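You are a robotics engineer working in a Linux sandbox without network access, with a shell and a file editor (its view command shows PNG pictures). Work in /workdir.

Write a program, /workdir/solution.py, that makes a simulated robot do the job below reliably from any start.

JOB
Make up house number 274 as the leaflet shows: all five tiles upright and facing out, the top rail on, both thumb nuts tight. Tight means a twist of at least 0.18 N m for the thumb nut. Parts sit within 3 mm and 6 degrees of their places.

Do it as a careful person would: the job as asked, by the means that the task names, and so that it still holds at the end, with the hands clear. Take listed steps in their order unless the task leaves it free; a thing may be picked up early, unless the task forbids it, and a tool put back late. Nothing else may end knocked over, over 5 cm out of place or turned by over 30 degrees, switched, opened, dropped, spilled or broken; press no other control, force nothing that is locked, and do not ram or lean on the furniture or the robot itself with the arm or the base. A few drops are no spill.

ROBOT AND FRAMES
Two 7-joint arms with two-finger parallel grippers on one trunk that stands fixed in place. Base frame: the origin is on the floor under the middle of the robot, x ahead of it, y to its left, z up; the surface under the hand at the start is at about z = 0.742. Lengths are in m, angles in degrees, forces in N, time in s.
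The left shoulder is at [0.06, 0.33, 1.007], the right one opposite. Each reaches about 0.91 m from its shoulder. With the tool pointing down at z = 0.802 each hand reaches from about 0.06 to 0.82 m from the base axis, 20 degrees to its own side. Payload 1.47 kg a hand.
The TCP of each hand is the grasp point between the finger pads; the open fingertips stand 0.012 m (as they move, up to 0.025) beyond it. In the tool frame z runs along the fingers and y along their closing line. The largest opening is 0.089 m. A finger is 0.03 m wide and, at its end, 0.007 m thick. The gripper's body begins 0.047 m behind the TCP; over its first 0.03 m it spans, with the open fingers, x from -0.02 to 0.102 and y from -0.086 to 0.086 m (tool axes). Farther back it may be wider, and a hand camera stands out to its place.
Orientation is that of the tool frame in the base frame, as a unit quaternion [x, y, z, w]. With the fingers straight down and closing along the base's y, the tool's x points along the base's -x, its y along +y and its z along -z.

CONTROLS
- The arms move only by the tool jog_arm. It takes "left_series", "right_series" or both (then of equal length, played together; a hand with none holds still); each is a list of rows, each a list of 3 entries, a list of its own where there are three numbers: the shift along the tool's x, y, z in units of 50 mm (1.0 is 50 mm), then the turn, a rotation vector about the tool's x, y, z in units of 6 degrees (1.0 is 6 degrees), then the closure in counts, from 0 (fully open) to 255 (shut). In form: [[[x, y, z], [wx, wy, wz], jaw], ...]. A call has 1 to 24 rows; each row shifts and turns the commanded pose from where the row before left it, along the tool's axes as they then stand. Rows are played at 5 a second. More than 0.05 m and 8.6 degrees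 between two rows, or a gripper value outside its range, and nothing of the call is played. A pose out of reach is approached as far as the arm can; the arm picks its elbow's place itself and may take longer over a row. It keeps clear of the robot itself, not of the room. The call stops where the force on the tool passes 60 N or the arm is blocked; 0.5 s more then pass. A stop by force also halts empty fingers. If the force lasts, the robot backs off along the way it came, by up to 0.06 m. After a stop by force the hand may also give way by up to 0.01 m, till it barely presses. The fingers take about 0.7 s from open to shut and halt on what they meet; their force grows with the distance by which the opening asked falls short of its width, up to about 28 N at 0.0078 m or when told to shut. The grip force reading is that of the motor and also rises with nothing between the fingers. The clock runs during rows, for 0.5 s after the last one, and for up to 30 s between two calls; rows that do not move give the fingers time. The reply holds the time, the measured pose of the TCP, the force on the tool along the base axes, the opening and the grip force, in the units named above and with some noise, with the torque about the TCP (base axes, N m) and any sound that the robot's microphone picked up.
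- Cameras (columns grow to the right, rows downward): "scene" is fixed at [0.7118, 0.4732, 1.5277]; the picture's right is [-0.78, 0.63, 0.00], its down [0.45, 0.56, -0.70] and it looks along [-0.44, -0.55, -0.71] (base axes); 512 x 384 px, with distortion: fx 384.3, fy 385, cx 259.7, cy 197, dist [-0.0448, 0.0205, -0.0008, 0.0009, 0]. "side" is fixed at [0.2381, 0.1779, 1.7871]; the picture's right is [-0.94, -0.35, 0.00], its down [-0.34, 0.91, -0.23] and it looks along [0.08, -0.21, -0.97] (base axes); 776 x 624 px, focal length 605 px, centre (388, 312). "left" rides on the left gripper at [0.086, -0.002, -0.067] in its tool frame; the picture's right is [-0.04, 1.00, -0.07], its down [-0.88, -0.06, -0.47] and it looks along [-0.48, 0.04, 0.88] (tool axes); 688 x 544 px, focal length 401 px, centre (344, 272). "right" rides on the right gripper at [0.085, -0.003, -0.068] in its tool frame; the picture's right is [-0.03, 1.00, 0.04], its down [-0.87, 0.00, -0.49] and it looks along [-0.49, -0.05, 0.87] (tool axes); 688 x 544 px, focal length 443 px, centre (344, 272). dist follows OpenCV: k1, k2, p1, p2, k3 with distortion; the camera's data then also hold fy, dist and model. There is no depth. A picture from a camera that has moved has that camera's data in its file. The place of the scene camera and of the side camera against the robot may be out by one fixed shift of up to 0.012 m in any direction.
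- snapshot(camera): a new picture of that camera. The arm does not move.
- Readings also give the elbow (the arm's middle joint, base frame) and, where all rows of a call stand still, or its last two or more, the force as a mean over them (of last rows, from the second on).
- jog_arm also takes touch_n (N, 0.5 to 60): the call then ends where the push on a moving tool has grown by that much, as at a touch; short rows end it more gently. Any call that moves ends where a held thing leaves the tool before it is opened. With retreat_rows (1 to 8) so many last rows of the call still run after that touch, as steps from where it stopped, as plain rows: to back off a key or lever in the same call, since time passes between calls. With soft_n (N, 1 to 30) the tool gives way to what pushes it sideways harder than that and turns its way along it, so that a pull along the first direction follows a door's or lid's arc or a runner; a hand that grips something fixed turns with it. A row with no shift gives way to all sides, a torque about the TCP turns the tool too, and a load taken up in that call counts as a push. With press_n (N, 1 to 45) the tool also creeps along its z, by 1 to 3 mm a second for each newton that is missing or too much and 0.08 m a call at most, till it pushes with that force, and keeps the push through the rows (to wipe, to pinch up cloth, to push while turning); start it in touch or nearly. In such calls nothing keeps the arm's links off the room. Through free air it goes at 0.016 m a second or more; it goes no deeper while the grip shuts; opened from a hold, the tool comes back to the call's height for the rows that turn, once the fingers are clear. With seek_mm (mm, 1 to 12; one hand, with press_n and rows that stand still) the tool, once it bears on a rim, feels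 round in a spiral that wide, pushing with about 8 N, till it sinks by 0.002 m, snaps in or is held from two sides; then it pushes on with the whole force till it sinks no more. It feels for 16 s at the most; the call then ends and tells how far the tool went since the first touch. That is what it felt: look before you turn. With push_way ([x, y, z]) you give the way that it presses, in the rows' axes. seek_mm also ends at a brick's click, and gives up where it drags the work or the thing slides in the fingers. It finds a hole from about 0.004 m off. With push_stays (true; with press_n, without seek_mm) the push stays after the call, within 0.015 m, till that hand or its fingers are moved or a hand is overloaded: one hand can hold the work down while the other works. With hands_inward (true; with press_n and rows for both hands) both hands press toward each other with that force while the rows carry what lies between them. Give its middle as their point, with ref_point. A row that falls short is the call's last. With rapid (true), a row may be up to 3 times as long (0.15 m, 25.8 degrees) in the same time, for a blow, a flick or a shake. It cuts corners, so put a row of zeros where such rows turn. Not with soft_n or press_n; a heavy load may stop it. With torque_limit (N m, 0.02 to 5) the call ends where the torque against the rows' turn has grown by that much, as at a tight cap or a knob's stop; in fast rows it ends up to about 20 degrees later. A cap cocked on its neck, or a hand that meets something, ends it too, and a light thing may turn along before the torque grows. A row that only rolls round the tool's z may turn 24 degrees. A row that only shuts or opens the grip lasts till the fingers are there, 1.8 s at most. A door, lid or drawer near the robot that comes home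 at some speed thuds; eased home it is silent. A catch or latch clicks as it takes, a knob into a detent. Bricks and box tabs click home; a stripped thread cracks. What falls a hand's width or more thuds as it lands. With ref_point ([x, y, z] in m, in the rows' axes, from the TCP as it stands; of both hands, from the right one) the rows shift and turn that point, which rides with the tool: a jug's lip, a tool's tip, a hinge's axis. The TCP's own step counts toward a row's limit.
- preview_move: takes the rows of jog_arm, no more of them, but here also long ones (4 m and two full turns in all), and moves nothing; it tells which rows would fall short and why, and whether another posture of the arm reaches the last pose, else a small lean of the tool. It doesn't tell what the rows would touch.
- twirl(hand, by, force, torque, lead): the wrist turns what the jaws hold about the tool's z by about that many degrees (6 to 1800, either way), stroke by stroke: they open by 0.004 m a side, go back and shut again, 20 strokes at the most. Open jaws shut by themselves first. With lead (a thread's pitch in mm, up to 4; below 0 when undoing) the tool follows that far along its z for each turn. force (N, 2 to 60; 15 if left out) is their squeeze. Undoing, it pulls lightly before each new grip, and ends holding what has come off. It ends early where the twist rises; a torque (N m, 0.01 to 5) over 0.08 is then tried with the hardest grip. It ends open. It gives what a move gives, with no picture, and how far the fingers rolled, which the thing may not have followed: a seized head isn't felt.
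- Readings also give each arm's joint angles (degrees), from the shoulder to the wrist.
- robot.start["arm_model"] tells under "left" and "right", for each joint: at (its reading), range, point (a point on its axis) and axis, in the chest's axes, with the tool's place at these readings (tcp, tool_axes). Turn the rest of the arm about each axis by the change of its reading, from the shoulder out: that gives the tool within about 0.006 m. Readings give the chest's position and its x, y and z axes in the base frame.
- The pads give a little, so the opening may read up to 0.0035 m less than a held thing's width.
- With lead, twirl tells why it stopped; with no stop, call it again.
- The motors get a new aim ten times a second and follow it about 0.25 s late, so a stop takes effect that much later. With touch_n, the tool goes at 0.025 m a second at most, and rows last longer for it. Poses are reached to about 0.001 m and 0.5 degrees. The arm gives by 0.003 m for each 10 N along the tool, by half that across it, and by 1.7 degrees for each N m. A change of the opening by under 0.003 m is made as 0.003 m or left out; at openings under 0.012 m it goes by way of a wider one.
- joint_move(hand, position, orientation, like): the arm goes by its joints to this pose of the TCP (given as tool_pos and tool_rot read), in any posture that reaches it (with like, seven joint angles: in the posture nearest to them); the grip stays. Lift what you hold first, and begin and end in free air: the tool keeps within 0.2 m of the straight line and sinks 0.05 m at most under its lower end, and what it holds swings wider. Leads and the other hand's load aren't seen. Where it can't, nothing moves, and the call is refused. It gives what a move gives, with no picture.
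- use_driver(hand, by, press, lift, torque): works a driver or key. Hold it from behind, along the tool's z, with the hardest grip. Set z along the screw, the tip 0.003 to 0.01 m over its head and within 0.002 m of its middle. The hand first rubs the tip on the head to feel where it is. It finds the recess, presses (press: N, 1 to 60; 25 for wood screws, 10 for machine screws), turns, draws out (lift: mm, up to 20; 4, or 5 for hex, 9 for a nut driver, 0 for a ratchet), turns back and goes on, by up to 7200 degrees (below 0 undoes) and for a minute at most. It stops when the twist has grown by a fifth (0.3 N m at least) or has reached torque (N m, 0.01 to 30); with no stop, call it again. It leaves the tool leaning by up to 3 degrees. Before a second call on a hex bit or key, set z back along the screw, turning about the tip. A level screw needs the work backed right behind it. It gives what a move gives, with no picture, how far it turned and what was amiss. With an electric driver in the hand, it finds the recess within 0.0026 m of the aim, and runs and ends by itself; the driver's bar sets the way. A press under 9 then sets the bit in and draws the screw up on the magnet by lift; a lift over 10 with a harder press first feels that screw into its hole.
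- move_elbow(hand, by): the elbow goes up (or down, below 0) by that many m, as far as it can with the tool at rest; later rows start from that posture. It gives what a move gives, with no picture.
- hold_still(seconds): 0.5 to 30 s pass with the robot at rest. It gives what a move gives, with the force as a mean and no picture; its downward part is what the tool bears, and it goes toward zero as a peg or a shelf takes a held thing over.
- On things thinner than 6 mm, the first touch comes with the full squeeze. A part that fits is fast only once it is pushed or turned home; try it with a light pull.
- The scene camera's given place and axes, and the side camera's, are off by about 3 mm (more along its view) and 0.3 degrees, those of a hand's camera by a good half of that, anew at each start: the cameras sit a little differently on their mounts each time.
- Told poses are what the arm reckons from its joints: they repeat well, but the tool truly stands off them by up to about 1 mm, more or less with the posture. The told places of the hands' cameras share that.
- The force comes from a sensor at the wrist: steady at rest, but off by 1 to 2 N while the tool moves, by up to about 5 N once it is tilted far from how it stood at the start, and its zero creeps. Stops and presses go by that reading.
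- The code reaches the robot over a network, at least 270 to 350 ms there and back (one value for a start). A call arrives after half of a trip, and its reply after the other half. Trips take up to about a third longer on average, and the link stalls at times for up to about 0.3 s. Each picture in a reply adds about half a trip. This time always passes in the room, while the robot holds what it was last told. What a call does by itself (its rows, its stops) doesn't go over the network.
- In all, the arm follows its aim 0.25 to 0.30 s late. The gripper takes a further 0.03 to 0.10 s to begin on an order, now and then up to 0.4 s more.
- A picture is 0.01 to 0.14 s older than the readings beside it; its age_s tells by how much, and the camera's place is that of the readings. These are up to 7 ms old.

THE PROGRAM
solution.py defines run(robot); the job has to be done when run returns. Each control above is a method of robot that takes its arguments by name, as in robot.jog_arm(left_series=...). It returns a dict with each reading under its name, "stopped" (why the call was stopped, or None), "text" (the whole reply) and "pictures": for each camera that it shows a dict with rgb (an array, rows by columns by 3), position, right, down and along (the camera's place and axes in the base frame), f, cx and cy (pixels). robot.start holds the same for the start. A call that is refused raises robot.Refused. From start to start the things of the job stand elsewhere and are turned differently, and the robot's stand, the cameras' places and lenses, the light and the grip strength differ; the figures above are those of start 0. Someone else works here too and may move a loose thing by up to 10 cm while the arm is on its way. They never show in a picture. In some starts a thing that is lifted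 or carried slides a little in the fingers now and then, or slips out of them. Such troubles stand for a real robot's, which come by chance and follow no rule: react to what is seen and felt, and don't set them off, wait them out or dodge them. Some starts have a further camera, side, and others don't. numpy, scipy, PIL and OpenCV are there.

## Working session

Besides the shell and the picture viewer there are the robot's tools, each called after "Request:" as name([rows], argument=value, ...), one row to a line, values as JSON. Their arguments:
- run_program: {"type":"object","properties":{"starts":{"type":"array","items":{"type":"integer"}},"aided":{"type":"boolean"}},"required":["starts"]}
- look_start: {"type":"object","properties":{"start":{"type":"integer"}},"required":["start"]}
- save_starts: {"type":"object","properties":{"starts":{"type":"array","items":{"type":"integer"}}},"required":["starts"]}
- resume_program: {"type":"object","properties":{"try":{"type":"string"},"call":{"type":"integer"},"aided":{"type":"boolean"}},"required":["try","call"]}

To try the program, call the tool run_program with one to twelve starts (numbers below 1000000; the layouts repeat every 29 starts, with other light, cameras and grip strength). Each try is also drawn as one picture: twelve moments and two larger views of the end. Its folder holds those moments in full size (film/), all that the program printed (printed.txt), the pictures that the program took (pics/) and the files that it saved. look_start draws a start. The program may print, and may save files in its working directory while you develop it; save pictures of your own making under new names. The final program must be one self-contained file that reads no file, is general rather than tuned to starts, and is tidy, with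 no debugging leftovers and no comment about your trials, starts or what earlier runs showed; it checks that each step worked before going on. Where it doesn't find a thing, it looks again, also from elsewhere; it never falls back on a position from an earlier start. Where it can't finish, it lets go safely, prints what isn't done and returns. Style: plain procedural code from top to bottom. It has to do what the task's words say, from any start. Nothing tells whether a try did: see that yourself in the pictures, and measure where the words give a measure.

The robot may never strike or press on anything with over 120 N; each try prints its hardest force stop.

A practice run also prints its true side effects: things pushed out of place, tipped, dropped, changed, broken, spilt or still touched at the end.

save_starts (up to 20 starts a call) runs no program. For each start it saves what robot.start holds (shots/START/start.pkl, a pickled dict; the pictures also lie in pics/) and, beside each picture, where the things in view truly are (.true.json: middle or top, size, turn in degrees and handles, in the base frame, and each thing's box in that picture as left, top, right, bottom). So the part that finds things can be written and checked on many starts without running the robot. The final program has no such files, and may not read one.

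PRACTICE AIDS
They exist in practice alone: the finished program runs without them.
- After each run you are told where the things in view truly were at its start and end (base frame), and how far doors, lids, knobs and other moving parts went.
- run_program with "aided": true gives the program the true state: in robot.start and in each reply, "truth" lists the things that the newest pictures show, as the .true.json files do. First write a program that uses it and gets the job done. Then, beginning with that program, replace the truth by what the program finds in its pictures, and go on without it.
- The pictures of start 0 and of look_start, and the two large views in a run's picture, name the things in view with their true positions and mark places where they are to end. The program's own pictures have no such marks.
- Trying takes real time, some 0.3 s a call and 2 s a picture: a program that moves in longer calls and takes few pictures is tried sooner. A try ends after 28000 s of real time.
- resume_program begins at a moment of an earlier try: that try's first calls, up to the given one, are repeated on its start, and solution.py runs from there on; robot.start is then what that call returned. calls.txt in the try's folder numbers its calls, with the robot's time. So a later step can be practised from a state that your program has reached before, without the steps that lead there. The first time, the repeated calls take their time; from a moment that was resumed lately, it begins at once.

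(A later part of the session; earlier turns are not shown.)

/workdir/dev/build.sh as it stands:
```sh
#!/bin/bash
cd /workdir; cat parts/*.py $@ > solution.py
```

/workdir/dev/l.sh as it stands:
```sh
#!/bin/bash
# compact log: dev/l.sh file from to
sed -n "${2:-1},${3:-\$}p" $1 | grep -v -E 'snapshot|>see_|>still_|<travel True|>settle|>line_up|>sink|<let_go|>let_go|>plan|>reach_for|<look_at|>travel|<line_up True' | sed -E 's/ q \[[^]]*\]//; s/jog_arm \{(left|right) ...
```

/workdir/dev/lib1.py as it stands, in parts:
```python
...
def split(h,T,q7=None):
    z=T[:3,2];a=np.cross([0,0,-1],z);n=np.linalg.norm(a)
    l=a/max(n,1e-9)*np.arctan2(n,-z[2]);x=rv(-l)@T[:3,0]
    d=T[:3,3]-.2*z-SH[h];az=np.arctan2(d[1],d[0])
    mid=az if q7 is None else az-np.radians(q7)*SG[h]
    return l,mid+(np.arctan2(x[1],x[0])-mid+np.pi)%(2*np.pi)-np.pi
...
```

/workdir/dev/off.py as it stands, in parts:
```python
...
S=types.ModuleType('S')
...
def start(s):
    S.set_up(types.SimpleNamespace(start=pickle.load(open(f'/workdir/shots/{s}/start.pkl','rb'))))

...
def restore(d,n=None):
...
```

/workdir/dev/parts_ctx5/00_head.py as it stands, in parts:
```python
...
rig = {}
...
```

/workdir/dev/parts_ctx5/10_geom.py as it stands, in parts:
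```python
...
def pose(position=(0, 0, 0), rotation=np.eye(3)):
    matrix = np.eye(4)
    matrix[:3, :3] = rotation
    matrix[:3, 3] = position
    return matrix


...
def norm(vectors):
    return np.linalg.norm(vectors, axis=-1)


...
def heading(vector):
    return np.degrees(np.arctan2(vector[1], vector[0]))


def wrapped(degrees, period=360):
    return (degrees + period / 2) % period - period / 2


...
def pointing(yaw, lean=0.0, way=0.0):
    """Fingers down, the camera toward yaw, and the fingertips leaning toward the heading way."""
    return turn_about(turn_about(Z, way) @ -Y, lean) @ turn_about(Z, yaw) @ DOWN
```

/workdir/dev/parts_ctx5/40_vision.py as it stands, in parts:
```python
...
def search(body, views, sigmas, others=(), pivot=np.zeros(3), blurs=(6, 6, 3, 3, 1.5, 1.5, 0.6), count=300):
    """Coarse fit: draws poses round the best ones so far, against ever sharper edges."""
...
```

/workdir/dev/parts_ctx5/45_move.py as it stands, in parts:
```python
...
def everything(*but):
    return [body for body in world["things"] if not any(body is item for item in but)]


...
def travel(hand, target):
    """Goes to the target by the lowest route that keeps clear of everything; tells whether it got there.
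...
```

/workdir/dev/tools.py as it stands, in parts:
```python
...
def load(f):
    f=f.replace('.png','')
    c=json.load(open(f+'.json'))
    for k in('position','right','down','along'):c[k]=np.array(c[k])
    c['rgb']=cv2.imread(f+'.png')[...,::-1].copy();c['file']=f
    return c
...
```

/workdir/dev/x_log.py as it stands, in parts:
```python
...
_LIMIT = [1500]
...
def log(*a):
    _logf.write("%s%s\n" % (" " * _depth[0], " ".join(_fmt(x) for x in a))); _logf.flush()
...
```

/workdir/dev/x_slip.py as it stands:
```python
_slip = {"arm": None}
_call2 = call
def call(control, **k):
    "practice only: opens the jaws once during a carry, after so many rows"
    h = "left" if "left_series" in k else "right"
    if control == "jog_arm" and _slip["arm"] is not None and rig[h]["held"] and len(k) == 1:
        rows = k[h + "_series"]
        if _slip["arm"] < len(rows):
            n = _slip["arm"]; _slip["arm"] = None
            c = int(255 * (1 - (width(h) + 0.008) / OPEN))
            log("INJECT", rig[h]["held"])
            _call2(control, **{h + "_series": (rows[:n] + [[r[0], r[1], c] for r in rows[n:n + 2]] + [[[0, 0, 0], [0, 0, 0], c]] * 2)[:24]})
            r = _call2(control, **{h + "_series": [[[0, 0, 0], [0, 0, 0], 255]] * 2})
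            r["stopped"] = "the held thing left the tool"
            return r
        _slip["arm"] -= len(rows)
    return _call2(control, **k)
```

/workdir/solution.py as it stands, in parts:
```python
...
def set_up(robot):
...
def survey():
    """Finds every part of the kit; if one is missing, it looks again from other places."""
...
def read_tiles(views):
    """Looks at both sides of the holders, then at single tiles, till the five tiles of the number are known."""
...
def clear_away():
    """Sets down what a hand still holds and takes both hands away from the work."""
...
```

View /workdir/runs/029_start299/film.png

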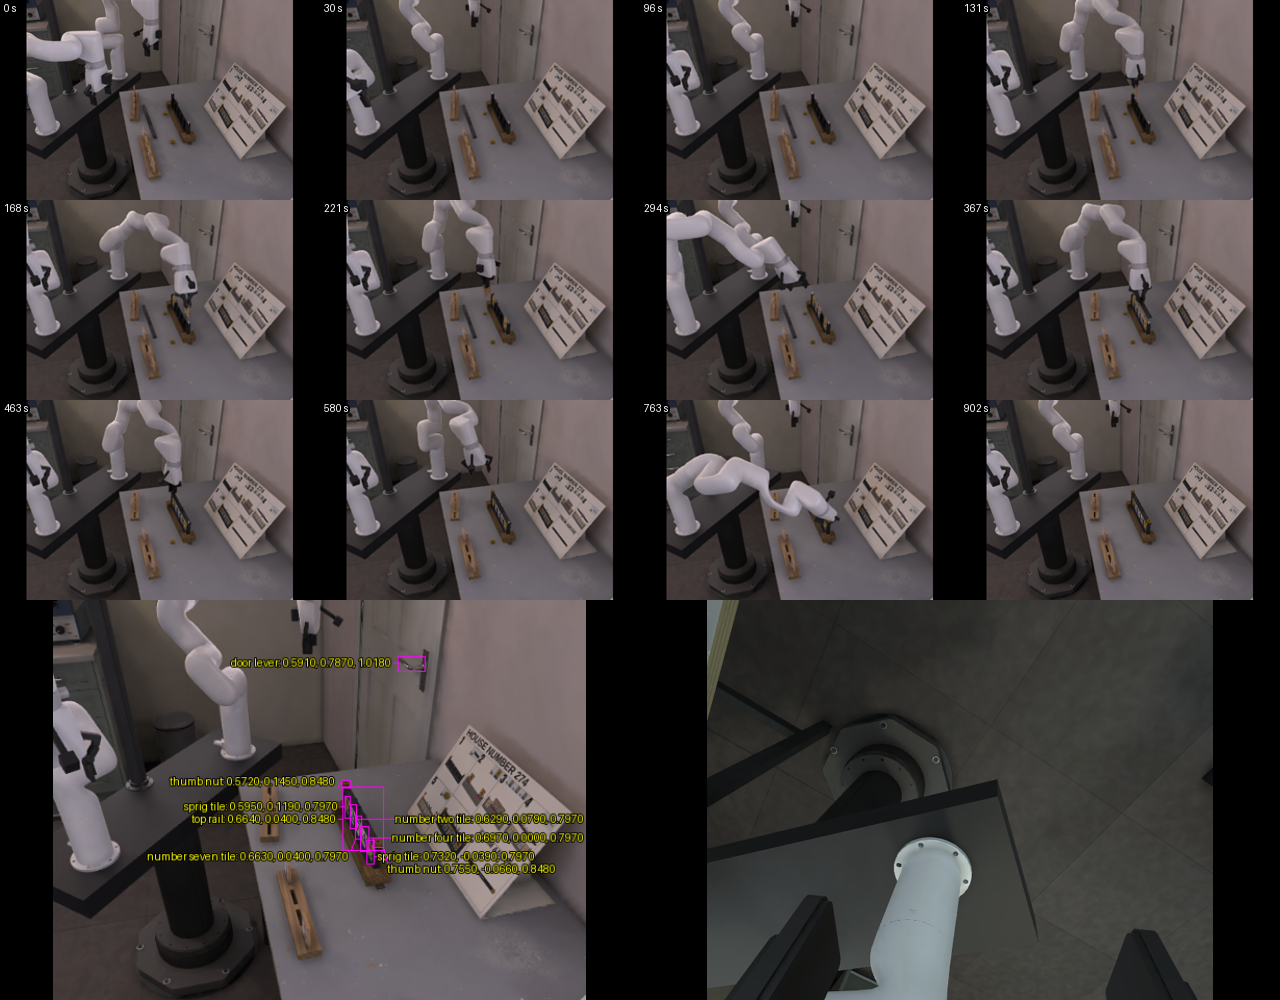

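```bash
cd /workdir && cat > dev/x_inj.py <<'E'
_LIMIT[0] = 7000
_want = [None]
_take0 = take
def take(body, move):
    r = _take0(body, move)
    if r and _want[0] is not None:
        _slip["arm"], _want[0] = _want[0], None
    return r
def run(robot):
    set_up(robot)
    rng = np.random.default_rng(int(abs(robot.start["left_tool_pos"][0]) * 1e4) + _SEED)
    read_tiles(survey())
    for name, fit, index, inject in _STEPS:
        _want[0] = int(rng.integers(0, 14)) if inject else None
        try:
            globals()[fit](index)
            print(name, "ok")
        except RuntimeError as e:
            print(name, "FAILED", e); log("FAILED", str(e))
            clear_away()
        _slip["arm"] = None
    clear_away()
_SEED = 0
_STEPS = [("s0", "fit_tile", 0, 1), ("s4", "fit_tile", 4, 0), ("2", "fit_tile", 1, 1), ("7", "fit_tile", 2, 0), ("4", "fit_tile", 3, 1)]
E
bash dev/build.sh dev/x_log.py dev/x_slip.py dev/x_inj.py && grep -c while solution.py; python3 -c "import ast;ast.parse(open('solution.py').read())"
```

```text
0
```

Request:
run_program(starts=[6,7,11,20,23,25], aided=true)

```text
start 6: the program ran to its end; ended at 907 s after 337 calls; force stops 0; side effects: none; picture: runs/030_start6/film.png
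truly, at the start (base frame, m): sprig tile middle [0.38, 0.252, 0.779], turned 100.0 degrees; number two tile middle [0.426, -0.327, 0.779], turned -78.0 degrees; number seven tile middle [0.41, -0.254, 0.779], turned 102.0 degrees; number four tile middle [0.392, 0.179, 0.779], turned 100.0 degrees; sprig tile middle [0.417, 0.033, 0.779], turned -80.0 degrees; top rail middle [0.496, -0.032, 0.749], turned -81.0 degrees; thumb nut middle [0.573, 0.22, 0.737], turned 74.0 degrees; thumb nut middle [0.524, -0.306, 0.737], turned 10.0 degrees; number one tile middle [0.395, -0.182, 0.779], turned -78.0 degrees; sign frame middle [0.608, -0.079, 0.799], turned -87.0 degrees; slotted holder middle [0.418, -0.291, 0.741], turned -78.0 degrees; number nine tile middle [0.405, 0.106, 0.779], turned -80.0 degrees; number five tile middle [0.442, -0.399, 0.779], turned -78.0 degrees; slotted holder middle [0.399, 0.143, 0.741], turned -80.0 degrees
truly, at the end (base frame, m): sprig tile middle [0.615, -0.194, 0.796], turned -87.0 degrees; number two tile middle [0.549, -0.271, 0.734], turned -159.0 degrees; number seven tile middle [0.607, -0.079, 0.796], turned -86.0 degrees; number four tile middle [0.611, -0.135, 0.796], turned -86.0 degrees; sprig tile middle [0.605, -0.021, 0.796], turned -86.0 degrees; top rail middle [0.496, -0.032, 0.749], turned -81.0 degrees; thumb nut middle [0.573, 0.22, 0.737], turned 74.0 degrees; thumb nut middle [0.52, -0.308, 0.737], turned 7.0 degrees; number five tile middle [0.442, -0.399, 0.779], turned -78.0 degrees; corner piece middle [0.421, -0.612, 0.736], turned -105.0 degrees; slotted holder middle [0.418, -0.291, 0.741], turned -78.0 degrees
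s0 FAILED it is not to be seen anywhere
s4 ok
2 ok
7 ok
4 ok

start 7: the program ran to its end; ended at 686 s after 253 calls; force stops 0; side effects: none; picture: runs/030_start7/film.png
truly, at the start (base frame, m): sprig tile middle [0.438, 0.09, 0.798], turned 87.0 degrees; number two tile middle [0.438, -0.36, 0.798], turned 99.0 degrees; number seven tile middle [0.428, -0.282, 0.798], turned 97.0 degrees; number four tile middle [0.43, -0.066, 0.798], turned -92.0 degrees; sprig tile middle [0.441, 0.168, 0.798], turned -94.0 degrees; top rail middle [0.516, -0.144, 0.768], turned 95.0 degrees; thumb nut middle [0.365, 0.249, 0.755], turned -38.0 degrees; thumb nut middle [0.594, -0.38, 0.755], turned 129.0 degrees; number one tile middle [0.418, -0.205, 0.798], turned -83.0 degrees; number nine tile middle [0.434, 0.012, 0.798], turned -93.0 degrees; sign frame middle [0.605, -0.104, 0.82], turned -92.0 degrees; slotted holder middle [0.433, -0.321, 0.759], turned -83.0 degrees; slotted holder middle [0.436, 0.051, 0.759], turned -93.0 degrees; number five tile middle [0.448, -0.437, 0.798], turned -83.0 degrees
truly, at the end (base frame, m): sprig tile middle [0.602, -0.224, 0.817], turned -91.0 degrees; number two tile middle [0.607, -0.042, 0.817], turned -91.0 degrees; number seven tile middle [0.605, -0.102, 0.817], turned -91.0 degrees; number four tile middle [0.482, -0.223, 0.759], turned -170.0 degrees; sprig tile middle [0.542, -0.123, 0.767], turned -2.0 degrees; top rail middle [0.514, -0.145, 0.768], turned 96.0 degrees; thumb nut middle [0.365, 0.249, 0.755], turned -38.0 degrees; thumb nut middle [0.594, -0.38, 0.755], turned 129.0 degrees; number five tile middle [0.449, -0.437, 0.798], turned -82.0 degrees; slotted holder middle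 [0.433, -0.321, 0.759], turned -82.0 degrees; corner piece middle [0.442, -0.666, 0.753], turned -105.0 degrees; number one tile middle [0.417, -0.205, 0.798], turned -82.0 degrees
s0 FAILED no hand can take it to its place
s4 ok
2 ok
7 ok
4 FAILED no hand can take it to its place

start 11: the program ran to its end; ended at 1139 s after 455 calls; force stops 0; side effects: none; picture: runs/030_start11/film.png
truly, at the start (base frame, m): sprig tile middle [0.323, 0.02, 0.787], turned 91.0 degrees; number two tile middle [0.32, 0.23, 0.787], turned 91.0 degrees; number seven tile middle [0.278, -0.244, 0.787], turned 90.0 degrees; number four tile middle [0.279, -0.174, 0.787], turned 89.0 degrees; sprig tile middle [0.321, 0.16, 0.787], turned 91.0 degrees; top rail middle [0.383, -0.121, 0.76], turned 81.0 degrees; thumb nut middle [0.445, 0.225, 0.748], turned -28.0 degrees; thumb nut middle [0.423, -0.191, 0.748], turned 173.0 degrees; sign frame middle [0.513, -0.069, 0.807], turned -94.0 degrees; number nine tile middle [0.322, 0.09, 0.787], turned -89.0 degrees; number one tile middle [0.279, -0.103, 0.787], turned -90.0 degrees; slotted holder middle [0.322, 0.125, 0.752], turned -89.0 degrees; slotted holder middle [0.278, -0.209, 0.752], turned -90.0 degrees; number five tile middle [0.278, -0.314, 0.787], turned -90.0 degrees; leaflet middle [0.753, -0.157, 0.871], turned -93.0 degrees
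truly, at the end (base frame, m): sprig tile middle [0.521, 0.042, 0.808], turned -93.0 degrees; number two tile middle [0.517, -0.012, 0.813], turned -93.0 degrees; number seven tile middle [0.514, -0.066, 0.817], turned -93.0 degrees; number four tile middle [0.438, 0.132, 0.781], turned -94.0 degrees; sprig tile middle [0.507, -0.177, 0.827], turned -94.0 degrees; top rail middle [0.383, -0.121, 0.76], turned 81.0 degrees; thumb nut middle [0.445, 0.225, 0.748], turned -28.0 degrees; thumb nut middle [0.423, -0.191, 0.748], turned 173.0 degrees; number five tile middle [0.278, -0.314, 0.787], turned -90.0 degrees; corner piece middle [0.232, -0.639, 0.747], turned -168.0 degrees; star piece middle [0.44, -0.587, 0.748], turned -73.0 degrees; edge piece middle [0.338, -0.681, 0.748], turned -66.0 degrees
s0 ok
s4 ok
2 ok
7 ok
4 FAILED no hand can take it to its place

start 20: the program ran to its end; ended at 745 s after 271 calls; force stops 0; side effects: none; picture: runs/030_start20/film.png
truly, at the start (base frame, m): sprig tile middle [0.317, -0.08, 0.793], turned 103.0 degrees; number two tile middle [0.332, -0.145, 0.793], turned -77.0 degrees; number seven tile middle [0.4, -0.639, 0.793], turned 91.0 degrees; number four tile middle [0.362, -0.277, 0.793], turned -77.0 degrees; sprig tile middle [0.399, -0.572, 0.793], turned 91.0 degrees; top rail middle [0.467, -0.344, 0.766], turned -75.0 degrees; thumb nut middle [0.465, 0.01, 0.755], turned 49.0 degrees; thumb nut middle [0.607, -0.556, 0.755], turned -118.0 degrees; number one tile middle [0.398, -0.504, 0.793], turned -89.0 degrees; number nine tile middle [0.347, -0.211, 0.793], turned -77.0 degrees; slotted holder middle [0.339, -0.178, 0.759], turned -77.0 degrees; slotted holder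 middle [0.399, -0.606, 0.759], turned -89.0 degrees; number five tile middle [0.4, -0.707, 0.793], turned -89.0 degrees; sign frame middle [0.583, -0.332, 0.811], turned -84.0 degrees
truly, at the end (base frame, m): sprig tile middle [0.573, -0.227, 0.809], turned -84.0 degrees; number two tile middle [0.578, -0.279, 0.809], turned -84.0 degrees; number seven tile middle [0.584, -0.333, 0.809], turned -84.0 degrees; number four tile middle [0.589, -0.385, 0.809], turned -84.0 degrees; sprig tile middle [0.593, -0.437, 0.809], turned -84.0 degrees; top rail middle [0.466, -0.345, 0.766], turned -75.0 degrees; thumb nut middle [0.465, 0.01, 0.755], turned 49.0 degrees; thumb nut middle [0.607, -0.556, 0.755], turned -118.0 degrees; number one tile middle [0.398, -0.504, 0.793], turned -89.0 degrees; slotted holder middle [0.399, -0.606, 0.759], turned -89.0 degrees; number five tile middle [0.401, -0.707, 0.793], turned -89.0 degrees; number nine tile middle [0.347, -0.211, 0.793], turned -77.0 degrees
truly, parts that move: door lever turns from 0 (shut) to 40 (open) degrees: -0 at the start, -0 to -0 on the way, -0 at the end
s0 ok
s4 ok
2 ok
7 ok
4 ok

start 23: the program ran to its end; ended at 833 s after 331 calls; force stops 0; side effects: none; picture: runs/030_start23/film.png
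truly, at the start (base frame, m): sprig tile middle [0.323, -0.142, 0.792], turned 82.0 degrees; number two tile middle [0.306, -0.275, 0.792], turned 82.0 degrees; number seven tile middle [0.332, -0.075, 0.792], turned 84.0 degrees; number four tile middle [0.279, -0.616, 0.792], turned 70.0 degrees; sprig tile middle [0.3, -0.553, 0.792], turned 71.0 degrees; top rail middle [0.435, -0.416, 0.765], turned -104.0 degrees; thumb nut middle [0.49, -0.144, 0.754], turned -47.0 degrees; thumb nut middle [0.439, -0.635, 0.754], turned 58.0 degrees; number one tile middle [0.322, -0.489, 0.792], turned -109.0 degrees; sign frame middle [0.507, -0.397, 0.81], turned -94.0 degrees; slotted holder middle [0.29, -0.585, 0.758], turned -109.0 degrees; leaflet middle [0.654, -0.461, 0.876], turned -91.0 degrees; number five tile middle [0.257, -0.68, 0.792], turned -109.0 degrees; number nine tile middle [0.314, -0.208, 0.792], turned -98.0 degrees; slotted holder middle [0.319, -0.175, 0.758], turned -98.0 degrees
truly, at the end (base frame, m): sprig tile middle [0.499, -0.501, 0.808], turned -94.0 degrees; number two tile middle [0.51, -0.345, 0.808], turned -95.0 degrees; number seven tile middle [0.506, -0.396, 0.808], turned -94.0 degrees; number four tile middle [0.503, -0.448, 0.808], turned -94.0 degrees; sprig tile middle [0.514, -0.292, 0.808], turned -94.0 degrees; top rail middle [0.435, -0.416, 0.765], turned -104.0 degrees; thumb nut middle [0.49, -0.144, 0.754], turned -47.0 degrees; thumb nut middle [0.439, -0.635, 0.754], turned 58.0 degrees; number one tile middle [0.318, -0.487, 0.792], turned -107.0 degrees; slotted holder middle [0.289, -0.584, 0.758], turned -107.0 degrees; number five tile middle [0.258, -0.68, 0.792], turned -107.0 degrees; sign frame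 middle [0.507, -0.396, 0.81], turned -94.0 degrees; number nine tile middle [0.315, -0.208, 0.792], turned -98.0 degrees
truly, parts that move: door lever turns from 0 (shut) to 40 (open) degrees: -0 at the start, -0 to -0 on the way, -0 at the end; door turns from 0 (shut) to 100 (open) degrees: 0 at the start, 0 to 0 on the way, 0 at the end
s0 ok
s4 ok
2 ok
7 ok
4 ok

start 25: the program ran to its end; ended at 759 s after 283 calls; force stops 0; side effects: none; picture: runs/030_start25/film.png
truly, at the start (base frame, m): sprig tile middle [0.376, -0.177, 0.797], turned 71.0 degrees; number two tile middle [0.399, 0.167, 0.797], turned -99.0 degrees; number seven tile middle [0.355, -0.249, 0.797], turned -107.0 degrees; number four tile middle [0.375, 0.018, 0.797], turned -99.0 degrees; sprig tile middle [0.411, 0.242, 0.797], turned -97.0 degrees; top rail middle [0.503, -0.009, 0.767], turned -96.0 degrees; thumb nut middle [0.519, 0.238, 0.755], turned 120.0 degrees; thumb nut middle [0.523, -0.353, 0.755], turned -137.0 degrees; number one tile middle [0.398, -0.105, 0.797], turned -107.0 degrees; number nine tile middle [0.387, 0.093, 0.797], turned -99.0 degrees; slotted holder middle [0.366, -0.213, 0.759], turned -107.0 degrees; slotted holder middle [0.393, 0.13, 0.759], turned -99.0 degrees; number five tile middle [0.333, -0.321, 0.797], turned -107.0 degrees; sign frame middle [0.596, -0.062, 0.818], turned -97.0 degrees; leaflet middle [0.724, -0.21, 0.87], turned -104.0 degrees
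truly, at the end (base frame, m): sprig tile middle [0.582, -0.178, 0.815], turned -97.0 degrees; number two tile middle [0.602, -0.003, 0.815], turned -97.0 degrees; number seven tile middle [0.596, -0.061, 0.815], turned -97.0 degrees; number four tile middle [0.59, -0.119, 0.815], turned -97.0 degrees; sprig tile middle [0.61, 0.055, 0.815], turned -97.0 degrees; top rail middle [0.5, -0.009, 0.767], turned -96.0 degrees; thumb nut middle [0.519, 0.238, 0.755], turned 120.0 degrees; thumb nut middle [0.523, -0.353, 0.755], turned -137.0 degrees; number five tile middle [0.333, -0.321, 0.797], turned -107.0 degrees; corner piece middle [0.366, -0.606, 0.754], turned -68.0 degrees; star piece middle [0.477, -0.577, 0.754], turned -58.0 degrees
s0 ok
s4 ok
2 ok
7 ok
4 ok
```

```bash
cd /workdir; dev/h.sh $(ls runs | grep ^030_)
```

```text
== 030_start11
#35 TILEsprig l y180 l0- w8 deliverF#47(.60) deliverF#47(.60) FIND#74(.81)
#74 TILEsprig l y0 l90- w49
#84 TILEsprig r y0 l0 w8 s43 s8 homeT(.76)
#104 TILEsprig l y0 l10 w8 s44 s8 homeT(.67)
#128 TILE2 l y180 l20- w8 deliverF#140(.69) deliverF#140(.69) FIND#169(.74)
#169 TILE2 l y0 l10 w8 s43 s8 homeT(.69)
#190 TILE7 r y0 l20- w8 s58 s44 s9 homeT(.72)
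#219 TILE4 r y0 l20- w8 [#231 heard: thud] deliverF#232(.59) deliverF#232(.59) FIND#257(.83)
#257 TILE4 l y180 l90- w78 via s-0
#273 TILE4 l y0 l90- w49
#282 TILE4 r y0 l0 w8 s55 s7 homeF(.73) FIND#338(.89)
#338 TILE4 r y0 l40 w8
#352 TILE4 l y0 l30 w8 s63 SHOW#375(.68) s76 SHOW#388(.78) s77 SHOW#399(.75) s76 deliverF#408(.75) s76 SHOW#419(.75) s76 SHOW#431(.74) s77 SHOW#442(.75) s77 deliverF#449(.75)
== 030_start20
#33 TILEsprig r y0 l0 w8 [#43 heard: thud] deliverF#44(.77) deliverF#44(.77) FIND#71(.84)
#71 TILEsprig r y0 l10- w8 s53 s8 homeT(.78)
#93 TILEsprig r y180 l0- w8 s42 s8 homeT(.71)
#115 TILE2 r y180 l0- w8 [#126 heard: thud] deliverF#127(.75) deliverF#127(.75) FIND#152(.78)
#152 TILE2 r y-90 l70- w47
#162 TILE2 l y0 l40 w8 s41 s8 homeT(.78)
#181 TILE7 r y180 l0- w8 s55 s41 s8 homeT(.73)
#209 TILE4 r y0 l0 w8 [#220 heard: thud] deliverF#221(.74) deliverF#221(.74) FIND#247(.85)
#247 TILE4 r y90 l0- w47 s42 s24 homeT(.65)
== 030_start23
#35 TILEsprig r y180 l0- w7 [#46 heard: thud] deliverF#47(.66) deliverF#47(.66) FIND#74(.78)
#74 TILEsprig r y180 l10- w7 s42 s8 homeT(.65)
#95 TILEsprig r y0 l0 w7 s41 s8 homeT(.60)
#118 TILE2 r y0 l20- w7 [#130 heard: thud] deliverF#131(.63) deliverF#131(.63) FIND#185(.76)
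#185 TILE2 r y0 l30- w7 s41 s8 homeT(.67)
#207 TILE7 r y0 l0 w7 s42 s7 homeT(.69)
#230 TILE4 r y180 l0- w7 [#241 heard: thud] deliverF#242(.70) deliverF#242(.70) FIND#271(.86)
#271 TILE4 r y0 l90- w47
#280 TILE4 l y0 l0 w7 via s2 s1
#295 TILE4 r y180 l10- w7 s54 s54 s41 s8 homeT(.63)
== 030_start25
#28 TILEsprig l y0 l0 w8 [#40 heard: thud] deliverF#41(.69) deliverF#41(.69) FIND#70(.79)
#70 TILEsprig r y0 l90- w52
#83 TILEsprig l y0 l10- w8 s48 s8 homeT(.62)
#102 TILEsprig r y0 l0 w8 s49 s7 homeT(.67)
#125 TILE2 l y0 l0 w8 deliverF#139(.73) deliverF#139(.73) FIND#166(.75)
#166 TILE2 l y0 l90- w52
#176 TILE2 r y0 l10- w8 s49 s8 homeT(.81)
#194 TILE7 r y180 l10- w8 s48 s8 homeT(.77)
#213 TILE4 r y180 l0- w8 [#223 heard: thud] deliverF#224(.64) deliverF#224(.64) FIND#250(.84)
#250 TILE4 r y90 l70- w52
#260 TILE4 l y0 l40 w8 s47 s8 homeT(.65)
== 030_start6
#35 TILEsprig l y0 l0 w8 [#46 heard: thud] deliverF#47(.68) deliverF#47(.68)
#120 TILEsprig r y0 l10 w8 s47 s8 homeT(.72)
#142 TILE2 r y180 l0- w8 deliverF#153(.55) deliverF#153(.55) FIND#180(.79)
#180 TILE2 l y0 l90 w8
#189 TILE2 r y180 l10 w8 s47 s8 homeF(.64) FIND#245(.81)
#245 TILE7 r y180 l0- w8 s57 s8 homeT(.66)
#268 TILE4 r y0 l0 w8 deliverF#280(.68) deliverF#280(.68) FIND#309(.78)
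#309 TILE4 r y0 l10- w8 s47 s8 homeT(.67)
== 030_start7 FIND#56(.77)
#58 TILEsprig l y0 l0 w9 [#68 heard: thud] deliverF#69(.68) deliverF#69(.68) FIND#97(.81)
#98 TILEsprig r y0 l0 w9 s50 s7 homeT(.68)
#120 TILE2 r y180 l0- w9 [#131 heard: thud] deliverF#132(.61) deliverF#132(.61) FIND#158(.76)
#158 TILE2 r y180 l10 w9 s61 s62 s51 s8 homeT(.67)
#189 TILE7 r y180 l0- w9 s51 s9 homeT(.73)
#213 TILE4 r y180 l0- w9 [#223 heard: thud, thud] deliverF#224(.67) deliverF#224(.67) FIND#252(.75)
```

```bash
cd /workdir && cat dev/off.py dev/show.py dev/c.sh dev/held.py; grep -n "likeliest_place\|inspect\|FAILED\|INJECT" runs/030_start6/log.txt | head -50 | cut -c1-220
```

```text
import sys,types,glob,pickle,os,time
sys.path.insert(0,'/workdir/dev')
from tools import *
from layouts import things
np.set_printoptions(suppress=True,linewidth=170,precision=3)
S=types.ModuleType('S')
for f in sorted(glob.glob('/workdir/parts/*.py')): exec(compile(open(f).read(),f,'exec'),S.__dict__)
def start(s):
    S.set_up(types.SimpleNamespace(start=pickle.load(open(f'/workdir/shots/{s}/start.pkl','rb'))))

def views(d,skip0=True):
    out=[]
    for f in sorted(glob.glob(d+'/pics/*.png')):
        h=f[:-4].split('_')[-1]
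        if h in S.HANDS and not(skip0 and '/000_' in f):
            v=S.as_view(h,load(f),S.OPEN);v['file']=f;out.append(v)
    return out
def draw(v,bodies,k=1,g=.7,fing=False,crop=None):
    im=(255*(v['rgb'][...,::-1]/255.)**g).astype(np.uint8);im=cv2.resize(im,None,fx=k,fy=k,interpolation=cv2.INTER_CUBIC)
    for b in list(bodies)+(S.fingers(v) if fing else []):
        l,n,_=S.edges_in_view(b,v,bodies)
        if not len(l):continue
        p=S.project(v,S.apply(S.placement(b),l));o,c=S.nearest_edges(v,p,n,3)
        for q,oo,cc in zip((p+.5)*k-.5,o,c):
            cv2.circle(im,(int(q[0]*16),int(q[1]*16)),8,(0,255,0) if abs(oo)<1 and cc>.3 else (0,0,255),-1,cv2.LINE_AA,4)
    if crop is not None:
        c=(S.project(v,crop[0])*k).astype(int);im=cv2.getRectSubPix(im,crop[1],(float(c[0]),float(c[1])))
    return im
def body(sh,x,y,yaw): return {'shape':sh,'pose':S.pose([x,y,S.world['table']],S.turn_about(S.Z,yaw))}
def trims(): return [np.r_[S.rig[h]['trim'][:3,3]*1000,np.degrees(S.rotvec(S.rig[h]['trim'][:3,:3]))].round(2) for h in S.HANDS]
def restore(d,n=None):
    "world as it was at photo n of a run; returns that view"
    s=int(d.rstrip('/').split('start')[-1].split('_')[0]);start(s%29)
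    M=pickle.load(open(d+'/meta.pkl','rb'));n=n or max(M);m=M[n]
    S.world.update(scale=m['scale'],table=m['table'],things=[dict(b,shape=getattr(S,b['shape'].replace('STAND','FRAME'))) for b in m['things']])
    for b in S.world['things']:
        if b.get('holder') is not None:b['holder']=S.world['things'][b['holder']]
    if S.world['things']:S.world['frame']=S.world['things'][0]
    for h in S.HANDS:S.rig[h].update(trim=m['trims'][h],mount=m['mounts'][h])
    return view(d,n,M)
def view(d,n,M=None):
    M=M or pickle.load(open(d+'/meta.pkl','rb'));m=M[n]
    fs=sorted(glob.glob(d+'/pics/*t.png'),key=lambda f:int(os.path.basename(f).split('_')[0]))
    v=S.as_view(m['hand'],load(fs[list(M).index(n)-len(M)]),m['opening']);v['n']=n;return v
def allviews(d):
    M=pickle.load(open(d+'/meta.pkl','rb'));return [view(d,n,M) for n in M]
from off import *
d=glob.glob('runs/'+sys.argv[1]+'*')[0];ims=[]
for n in sys.argv[4:]:
    v=restore(d,int(n.rstrip('r')));ims.append(draw(v,[] if 'r' in n else [b for b in S.everything() if len(b['shape']['edges'])],g=float(os.environ.get('G',.6)),fing='r' not in n))
mont(ims,int(sys.argv[2]),'pics/m.png',float(sys.argv[3]),sys.argv[4:])
c () 
{ 
    f=runs/$1/log.txt;
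    a=$(grep -n -m1 "#$2 " $f | cut -d: -f1);
    b=$(grep -n -m1 "#$3 " $f | cut -d: -f1);
    W=${4:-200} dev/l.sh $f $a $b
}
from off import *
# held.py cols zoom size RUN:n[r] ...  crop round the held body
ims=[]
for a in sys.argv[4:]:
    r,n=a.split(':');d=glob.glob('runs/'+r)[0];k=int(n.rstrip('r'));v=restore(d,k)
    m=pickle.load(open(d+'/meta.pkl','rb'))[k];b=S.world['things'][[i for i in m['held'].values() if i is not None][0]];z=int(sys.argv[3])
    ims.append(draw(v,[] if 'r' in n else [b for b in S.everything() if len(b['shape']['edges'])],float(sys.argv[2]),float(os.environ.get('G',.6)),'r' not in n,(S.on_part(b,0,0,float(os.environ.get('OZ',-10)))[:3,3],(z,z))))
mont(ims,int(sys.argv[1]),'pics/m.png',1,sys.argv[4:])
124:    INJECT TILEsprig<416.4 34.6 812.0 y-79.8 t0.1@-169> fit0.68
177:  >likeliest_place HOLDER<418.2 -289.8 729.3 y-77.6 t0.0@75> fit0.68 [view52, view54, view56, view58, view62, view64..8]   [t177 r219]
180:  <likeliest_place HOLDER<418.5 -290.4 729.4 y-77.7 t0.0@65> fit0.77 HOLDER<418.2 -289.8 729.3 y-77.6 t0.0@75> fit0.68
181:  >likeliest_place HOLDER<398.1 143.0 729.1 y-80.4 t0.0@18> fit0.84 [view52, view54, view56, view58, view62, view64..8]   [t177 r225]
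184:  <likeliest_place HOLDER<398.6 142.7 729.1 y-80.3 t0.0@55> fit0.74 HOLDER<398.1 143.0 729.1 y-80.4 t0.0@18> fit0.84
185:  >likeliest_place RAIL<496.2 -32.2 729.4 y-81.1 t0.0@61> fit0.77 [view52, view54, view56, view58, view62, view64..8]   [t177 r229]
188:  <likeliest_place RAIL<496.3 -32.3 729.4 y-81.1 t0.0@-50> fit0.78 RAIL<496.2 -32.2 729.4 y-81.1 t0.0@61> fit0.77
189:  >likeliest_place NUT<572.6 220.4 729.4 y1.0 t0.0@24> fit0.79 [view52, view54, view56, view58, view62, view64..8]   [t177 r232]
192:  <likeliest_place NUT<572.8 220.3 729.4 y0.8 t0.0@69> fit0.77 NUT<572.6 220.4 729.4 y1.0 t0.0@24> fit0.79
193:  >likeliest_place NUT<524.2 -306.0 729.4 y-179.9 t0.0@151> fit0.76 [view52, view54, view56, view58, view62, view64..8]   [t177 r235]
196:  <likeliest_place NUT<524.2 -305.8 729.4 y180.0 t0.0@-176> fit0.77 NUT<524.2 -306.0 729.4 y-179.9 t0.0@151> fit0.76
197:  >likeliest_place TILEsprig<416.9 35.0 1034.8 y-79.5 t0.2@2> fit0.68 [view52, view54, view56, view58, view62, view64..8]   [t177 r237]
198:  <likeliest_place TILE<178.8 -841.6 736.8 y-157.1 t81.0@113> fit0.86 TILEsprig<416.9 35.0 1034.8 y-79.5 t0.2@2> fit0.68
199:  >inspect TILEsprig<178.8 -841.6 736.8 y-157.1 t81.0@-66> fit0.68   [t177 r435]
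216:  <inspect False TILEsprig<178.8 -841.6 736.8 y-157.1 t81.0@-66> fit0.10
256:  >likeliest_place HOLDER<418.5 -290.4 729.4 y-77.7 t0.0@65> fit0.68 [view79, view81, view83, view85, view89, view91..8]   [t267 r509]
259:  <likeliest_place HOLDER<418.5 -290.4 729.4 y-77.6 t0.0@51> fit0.78 HOLDER<418.5 -290.4 729.4 y-77.7 t0.0@65> fit0.68
260:  >likeliest_place HOLDER<398.6 142.7 729.1 y-80.3 t0.0@55> fit0.84 [view79, view81, view83, view85, view89, view91..8]   [t267 r512]
263:  <likeliest_place HOLDER<398.7 142.8 729.4 y-80.3 t0.0@-96> fit0.77 HOLDER<398.6 142.7 729.1 y-80.3 t0.0@55> fit0.84
264:  >likeliest_place RAIL<496.3 -32.3 729.4 y-81.1 t0.0@-50> fit0.77 [view79, view81, view83, view85, view89, view91..8]   [t267 r513]
267:  <likeliest_place RAIL<496.4 -32.1 729.4 y-81.2 t0.0@-41> fit0.80 RAIL<496.3 -32.3 729.4 y-81.1 t0.0@-50> fit0.77
268:  >likeliest_place NUT<572.8 220.3 729.4 y0.8 t0.0@69> fit0.79 [view79, view81, view83, view85, view89, view91..8]   [t267 r515]
271:  <likeliest_place NUT<572.7 220.4 729.4 y0.3 t0.0@92> fit0.77 NUT<572.8 220.3 729.4 y0.8 t0.0@69> fit0.79
272:  >likeliest_place NUT<524.2 -305.8 729.4 y180.0 t0.0@-176> fit0.76 [view79, view81, view83, view85, view89, view91..8]   [t267 r516]
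275:  <likeliest_place NUT<524.4 -305.8 729.4 y178.0 t0.0@-153> fit0.74 NUT<524.2 -305.8 729.4 y180.0 t0.0@-176> fit0.76
276:  >likeliest_place TILEsprig<178.8 -841.6 736.8 y-157.1 t81.0@-66> fit0.10 [view79, view81, view83, view85, view89, view91..8]   [t267 r517]
277:  <likeliest_place TILE<196.7 -895.1 788.4 y78.1 t47.1@17> fit0.85 TILEsprig<178.8 -841.6 736.8 y-157.1 t81.0@-66> fit0.10
278:  >inspect TILEsprig<196.7 -895.1 788.4 y-101.9 t47.1@17> fit0.10   [t267 r559]
294:  <inspect False TILEsprig<196.7 -895.1 788.4 y-101.9 t47.1@17> fit0.26
331:  >likeliest_place HOLDER<418.5 -290.4 729.4 y-77.6 t0.0@51> fit0.68 [view104, view106, view108, view110, view113, view115..8]   [t349 r622]
334:  <likeliest_place HOLDER<418.6 -290.6 729.4 y-77.6 t0.0@172> fit0.80 HOLDER<418.5 -290.4 729.4 y-77.6 t0.0@51> fit0.68
335:  >likeliest_place HOLDER<398.7 142.8 729.4 y-80.3 t0.0@-96> fit0.84 [view104, view106, view108, view110, view113, view115..8]   [t349 r625]
338:  <likeliest_place HOLDER<398.8 142.5 729.4 y-80.4 t0.0@-60> fit0.75 HOLDER<398.7 142.8 729.4 y-80.3 t0.0@-96> fit0.84
339:  >likeliest_place RAIL<496.4 -32.1 729.4 y-81.2 t0.0@-41> fit0.77 [view104, view106, view108, view110, view113, view115..8]   [t349 r626]
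342:  <likeliest_place RAIL<496.5 -32.2 729.4 y-81.1 t0.0@-62> fit0.77 RAIL<496.4 -32.1 729.4 y-81.2 t0.0@-41> fit0.77
343:  >likeliest_place NUT<572.7 220.4 729.4 y0.3 t0.0@92> fit0.79 [view104, view106, view108, view110, view113, view115..8]   [t349 r628]
346:  <likeliest_place NUT<572.9 220.0 729.4 y0.2 t0.0@-6> fit0.78 NUT<572.7 220.4 729.4 y0.3 t0.0@92> fit0.79
347:  >likeliest_place NUT<524.4 -305.8 729.4 y178.0 t0.0@-153> fit0.76 [view104, view106, view108, view110, view113, view115..8]   [t349 r629]
350:  <likeliest_place NUT<524.4 -306.1 729.4 y177.5 t0.0@129> fit0.75 NUT<524.4 -305.8 729.4 y178.0 t0.0@-153> fit0.76
351:  >likeliest_place TILEsprig<196.7 -895.1 788.4 y-101.9 t47.1@17> fit0.26 [view104, view106, view108, view110, view113, view115..8]   [t349 r630]
352:  <likeliest_place None TILEsprig<196.7 -895.1 788.4 y-101.9 t47.1@17> fit0.26
353:FAILED it is not to be seen anywhere
448:    INJECT TILE2<425.3 -326.2 813.1 y-77.7 t0.1@-138> fit0.55
498:  >likeliest_place HOLDER<418.6 -290.6 729.4 y-77.6 t0.0@172> fit0.68 [view158, view160, view162, view164, view168, view170..8]   [t491 r808]
501:  <likeliest_place HOLDER<418.3 -290.6 729.4 y-77.7 t0.0@-8> fit0.78 HOLDER<418.6 -290.6 729.4 y-77.6 t0.0@172> fit0.68
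502:  >likeliest_place HOLDER<398.8 142.5 729.4 y-80.4 t0.0@-60> fit0.84 [view158, view160, view162, view164, view168, view170..8]   [t491 r811]
505:  <likeliest_place HOLDER<398.5 142.6 729.4 y-80.3 t0.0@-91> fit0.73 HOLDER<398.8 142.5 729.4 y-80.4 t0.0@-60> fit0.84
506:  >likeliest_place RAIL<496.5 -32.2 729.4 y-81.1 t0.0@-62> fit0.77 [view158, view160, view162, view164, view168, view170..8]   [t491 r813]
509:  <likeliest_place RAIL<496.4 -32.3 729.4 y-81.1 t0.0@-47> fit0.77 RAIL<496.5 -32.2 729.4 y-81.1 t0.0@-62> fit0.77
510:  >likeliest_place NUT<572.9 220.0 729.4 y0.2 t0.0@-6> fit0.79 [view158, view160, view162, view164, view168, view170..8]   [t491 r815]
```

```bash
cd /workdir && sed -n 118,132p runs/030_start6/log.txt | cut -c1-260; grep -n "likeliest_place TILE\|inspect\|FAILED\|INJECT" runs/030_start6/log.txt | sed -n 12,30p | cut -c1-220; python3 dev/show.py 030_start6 3 0.62 52r 54r 58r 62r 64r 68r
```

```text
  #44 jog_arm {left_series=2} <417.1 34.6 815.4 y-79.8 t0.4@-163> w8.5 F [0.6, 0.3, 0.2] T [-0.05, 0.05, 0.0] q [2, 16, 38, 129, -14, 40, -30] 
  #45 jog_arm {left_series=4} <416.3 34.7 850.2 y-79.8 t0.4@-163> w8.5 F [0.3, 0.2, -0.9] T [-0.05, 0.03, 0.0] q [0, 11, 40, 128, -9, 45, -33] 
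 <take True TILEsprig<416.4 34.6 812.0 y-79.8 t0.1@-169> fit0.68
 >deliver TILEsprig<416.4 34.6 812.0 y-79.8 t0.1@-169> fit0.68 {hold=<0.0 0.0 37.7 y0.0 t0.0@0> width=0.00824 opening=0.02624 steady=True cost=14.48 hand=left index=12 start=<416.6 33.3 777.5 y-80.4 t0.0@18> goal=<600.9 36.4 795.3 y-86.6 t0.0@-169> drop=0.008 
  >set_tile TILEsprig<416.4 34.6 812.0 y-79.8 t0.1@-169> fit0.68 {hold=<0.0 0.0 37.7 y0.0 t0.0@0> width=0.00824 opening=0.02624 steady=True cost=14.48 hand=left index=12 start=<416.6 33.3 777.5 y-80.4 t0.0@18> goal=<600.9 36.4 795.3 y-86.6 t0.0@-169> drop=0.00
   >travel left <600.9 36.6 932.7 y-86.6 t0.5@-171>   [t129 r182]
    INJECT TILEsprig<416.4 34.6 812.0 y-79.8 t0.1@-169> fit0.68
    #46 jog_arm {left_series=9} <417.1 35.3 1073.1 y-79.4 t0.7@-168> w17.3 F [0.4, 0.0, 0.4] T [0.0, 0.06, 0.0] q [-1, -4, 39, 102, 3, 81, -42] heard: thud
    #47 jog_arm {left_series=2} <417.0 35.2 1073.0 y-79.4 t0.7@-168> w0.0 F [0.4, 0.0, 0.4] T [0.0, 0.06, 0.0] q [-1, -4, 39, 102, 3, 81, -42] 
   <travel False
  <set_tile None TILEsprig<416.9 35.0 1034.8 y-79.5 t0.2@2> fit0.68
 <deliver False TILEsprig<416.9 35.0 1034.8 y-79.5 t0.2@2> fit0.68
 >put_down TILEsprig<416.9 35.0 1034.8 y-79.5 t0.2@2> fit0.68 {hold=<0.0 0.0 37.7 y0.0 t0.0@0> width=0.00824 opening=0.02624 steady=True cost=14.48 hand=left index=12 start=<416.6 33.3 777.5 y-80.4 t0.0@18> goal=<600.9 36.4 795.3 y-86.6 t0.0@-169> drop=0.008 l
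  >deliver TILEsprig<416.9 35.0 1034.8 y-79.5 t0.2@2> fit0.68 {hold=<0.0 0.0 37.7 y0.0 t0.0@0> width=0.00824 opening=0.02624 steady=True cost=14.48 hand=left index=12 start=<416.6 33.3 777.5 y-80.4 t0.0@18> goal=<416.6 33.3 777.5 y-80.4 t0.0@18> drop=0 last=Tr
  <deliver False TILEsprig<416.9 35.0 1034.8 y-79.5 t0.2@2> fit0.68
448:    INJECT TILE2<425.3 -326.2 813.1 y-77.7 t0.1@-138> fit0.55
518:  >likeliest_place TILE2<539.0 -171.4 857.8 y-82.2 t0.1@1> fit0.55 [view158, view160, view162, view164, view168, view170..8]   [t491 r817]
519:  <likeliest_place TILE<421.5 4.2 776.6 y137.6 t89.8@-84> fit0.77 TILE2<539.0 -171.4 857.8 y-82.2 t0.1@1> fit0.55
520:  >inspect TILE2<421.5 4.2 776.6 y-42.4 t89.8@95> fit0.55   [t491 r919]
535:  <inspect True TILE2<421.4 4.6 777.1 y173.6 t89.9@-84> fit0.79
695:  >likeliest_place TILE2<604.3 -21.1 795.3 y-86.6 t0.0@-169> fit0.64 [view225, view227, view229, view231, view235, view237..8]   [t677 r1090]
696:  <likeliest_place TILE<604.7 -20.9 795.1 y-85.7 t0.2@-174> fit0.80 TILE2<604.3 -21.1 795.3 y-86.6 t0.0@-169> fit0.64
697:  >inspect TILE2<604.7 -20.9 795.1 y-85.7 t0.2@-174> fit0.64   [t677 r1091]
710:  <inspect True TILE2<604.7 -20.8 795.8 y-85.9 t0.3@-79> fit0.81
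806:    INJECT TILE4<391.2 180.3 813.6 y99.8 t0.2@35> fit0.68
881:  >likeliest_place TILE4<391.0 179.7 888.2 y99.9 t0.1@9> fit0.68 [view288, view290, view292, view294, view298, view300..8]   [t818 r1237]
882:  <likeliest_place TILE<392.6 177.7 777.9 y-81.6 t0.3@-173> fit0.75 TILE4<391.0 179.7 888.2 y99.9 t0.1@9> fit0.68
883:  >inspect TILE4<392.6 177.7 777.9 y98.4 t0.3@-173> fit0.68   [t818 r1238]
897:  <inspect True TILE4<392.4 177.9 778.1 y98.7 t0.7@-154> fit0.78Traceback (most recent call last):
  File "/workdir/dev/show.py", line 4, in <module>
    v=restore(d,int(n.rstrip('r')));ims.append(draw(v,[] if 'r' in n else [b for b in S.everything() if len(b['shape']['edges'])],g=float(os.environ.get('G',.6)),fing='r' not in n))
  File "/workdir/dev/off.py", line 34, in restore
    M=pickle.load(open(d+'/meta.pkl','rb'));n=n or max(M);m=M[n]
                                                            ~^^^
KeyError: 68
```

View /workdir/pics/m.png

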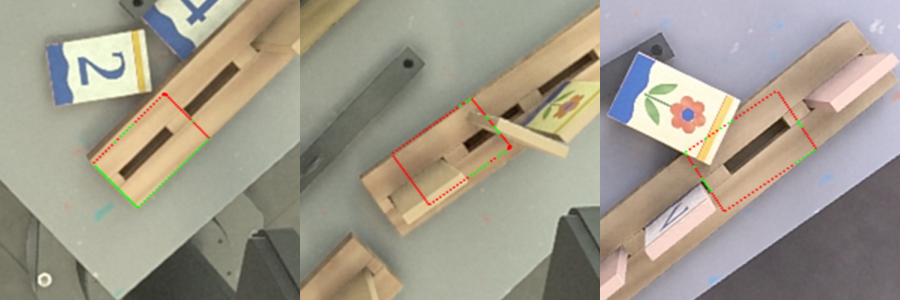

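```bash
cd /workdir && cat > dev/t21.py <<'E'
"replay the first travel of each carry: which route, how high"
from off import *
import re
cv2.setNumThreads(1)
def P(s):
    x,y,z,yaw,t,w=map(float,re.match(r'<(\S+) (\S+) (\S+) y(\S+) t(\S+)@(\S+)>',s).groups());return np.array([x,y,z])/1000,yaw,t,w
def toolpose(s):
    p,yaw,t,w=P(s);y0=yaw
    for _ in range(20):R=S.pointing(y0,t,w);y0+=S.wrapped(yaw-S.heading(R[:,0]))
    return S.pose(p,R)
for d in sorted(glob.glob('runs/'+sys.argv[1]+'*')):
    L=open(d+'/log.txt').read().split('\n');M=pickle.load(open(d+'/meta.pkl','rb'));o=[]
    for i,l in enumerate(L):
        if l.strip().startswith('<take True') and '>travel' in L[i+3]:
            n=int(re.search(r'#(\d+)',L[i-1])[1]) if '#' in L[i-1] else None
            if not n:continue
            restore(d,max(k for k in M if k<n));h=L[i+3].split()[1]
            T=toolpose(re.search(r'<[-\d].*?>',L[i-1])[0]);G=toolpose(re.search(r'<[-\d].*?>',L[i+3])[0])
            p=P(re.search(r'<[-\d].*?>',l)[0])[0];b=min(S.everything(),key=lambda b:np.linalg.norm(b['pose'][:3,3]+[0,0,.035]-p)+(b['shape'] is not getattr(S,re.search('True ([A-Z]+)',l)[1])))
            b['pose'][:3,3]=p;S.rig[h].update(held=b,aim=T,opening=0)
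            q=eval(re.search(r'q (\[.*?\])',L[i-1])[1])
            S.rig['readings']=dict(S.rig['readings'],**{h+'_tool_pos':T[:3,3],h+'_tool_rot':S.Rotation.from_matrix(T[:3,:3]).as_quat(),h+'_grip_width':float(re.search(r' w(\S+)',L[i-1])[1])/1000,h+'_joint angles':q})
            got=[];S.follow=lambda h,ps,**k:got.append(ps) or 'x'
            S.travel(h,G);ps=np.array(got[0])
            o.append('%s#%d:%d/%+d'%(re.search('True ([A-Z])',l)[1],n,len(ps),(ps[:,2,3].max()-max(G[2,3],T[2,3]))*1000))
    print(d[5:],' '.join(o),flush=True)
E
python3 dev/t21.py 029; python3 dev/t21.py 030
```

```text
029_start293 T#41:34/+40 T#68:32/+0 T#91:31/+3 T#115:31/+3 T#140:35/+40 R#167:13/+40 N#218:17/+0 N#290:16/+0
029_start294 T#40:10/+0 T#62:29/+0 T#86:13/+0 T#110:31/+0 T#135:34/+40 R#158:14/+40 N#181:14/+0 N#249:8/+0
029_start299 T#42:16/+40 T#61:14/+40 T#83:33/+5 T#107:12/+0 T#130:15/+40 R#151:14/+40 N#171:18/+0 N#244:27/+0
029_start300 T#44:8/+0 T#68:27/+0 T#93:21/+200 T#113:16/+40 T#137:36/+79 T#159:14/+40 T#181:35/+40 R#205:13/+40 N#253:16/+0 N#335:10/+0
029_start304 T#42:35/+40 T#63:33/+0 T#86:33/+5 T#111:33/+0 T#135:35/+40 R#161:12/+40 N#185:11/+0 N#252:11/+0
029_start308 T#38:31/+0 T#63:38/+80 T#87:37/+40 T#113:39/+40 T#137:34/+0 R#192:40/+79 N#217:10/+0 N#297:6/+0
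029_start314 T#41:37/+80 T#66:27/+0 T#89:8/+0 T#121:33/+79 T#146:14/+40 T#166:15/+40 T#187:34/+0 T#209:15/+40 R#244:13/+40 N#264:11/+0 N#330:19/+0
029_start316 T#39:15/+40 T#61:27/+0 T#83:12/+0 T#110:15/+40 T#136:32/+3 T#160:37/+40 R#186:14/+40 N#207:7/+0 N#302:9/+0
030_start11 T#45:30/+0 T#117:31/+0 T#138:34/+40 T#179:35/+40 T#203:32/+1 T#230:32/+1 T#267:34/+40
030_start20 T#42:47/+280 T#80:36/+0 T#103:35/+0 T#125:27/+280 T#192:32/+4 T#219:11/+5 T#256:11/+40
030_start23 T#45:48/+280 T#84:48/+280 T#104:46/+280 T#129:34/+40 T#195:35/+0 T#217:34/+40 T#240:36/+40 T#308:19/+40
030_start25 T#39:17/+79 T#113:35/+79 T#137:16/+40 T#203:9/+0 T#222:16/+40
030_start6 T#45:18/+140 T#130:31/+0 T#151:13/+0 T#256:34/+40 T#278:36/+40 T#322:36/+40
030_start7 T#67:16/+79 T#108:30/+0 T#130:32/+0 T#168:28/+0 T#200:29/+0 T#222:14/+40
```

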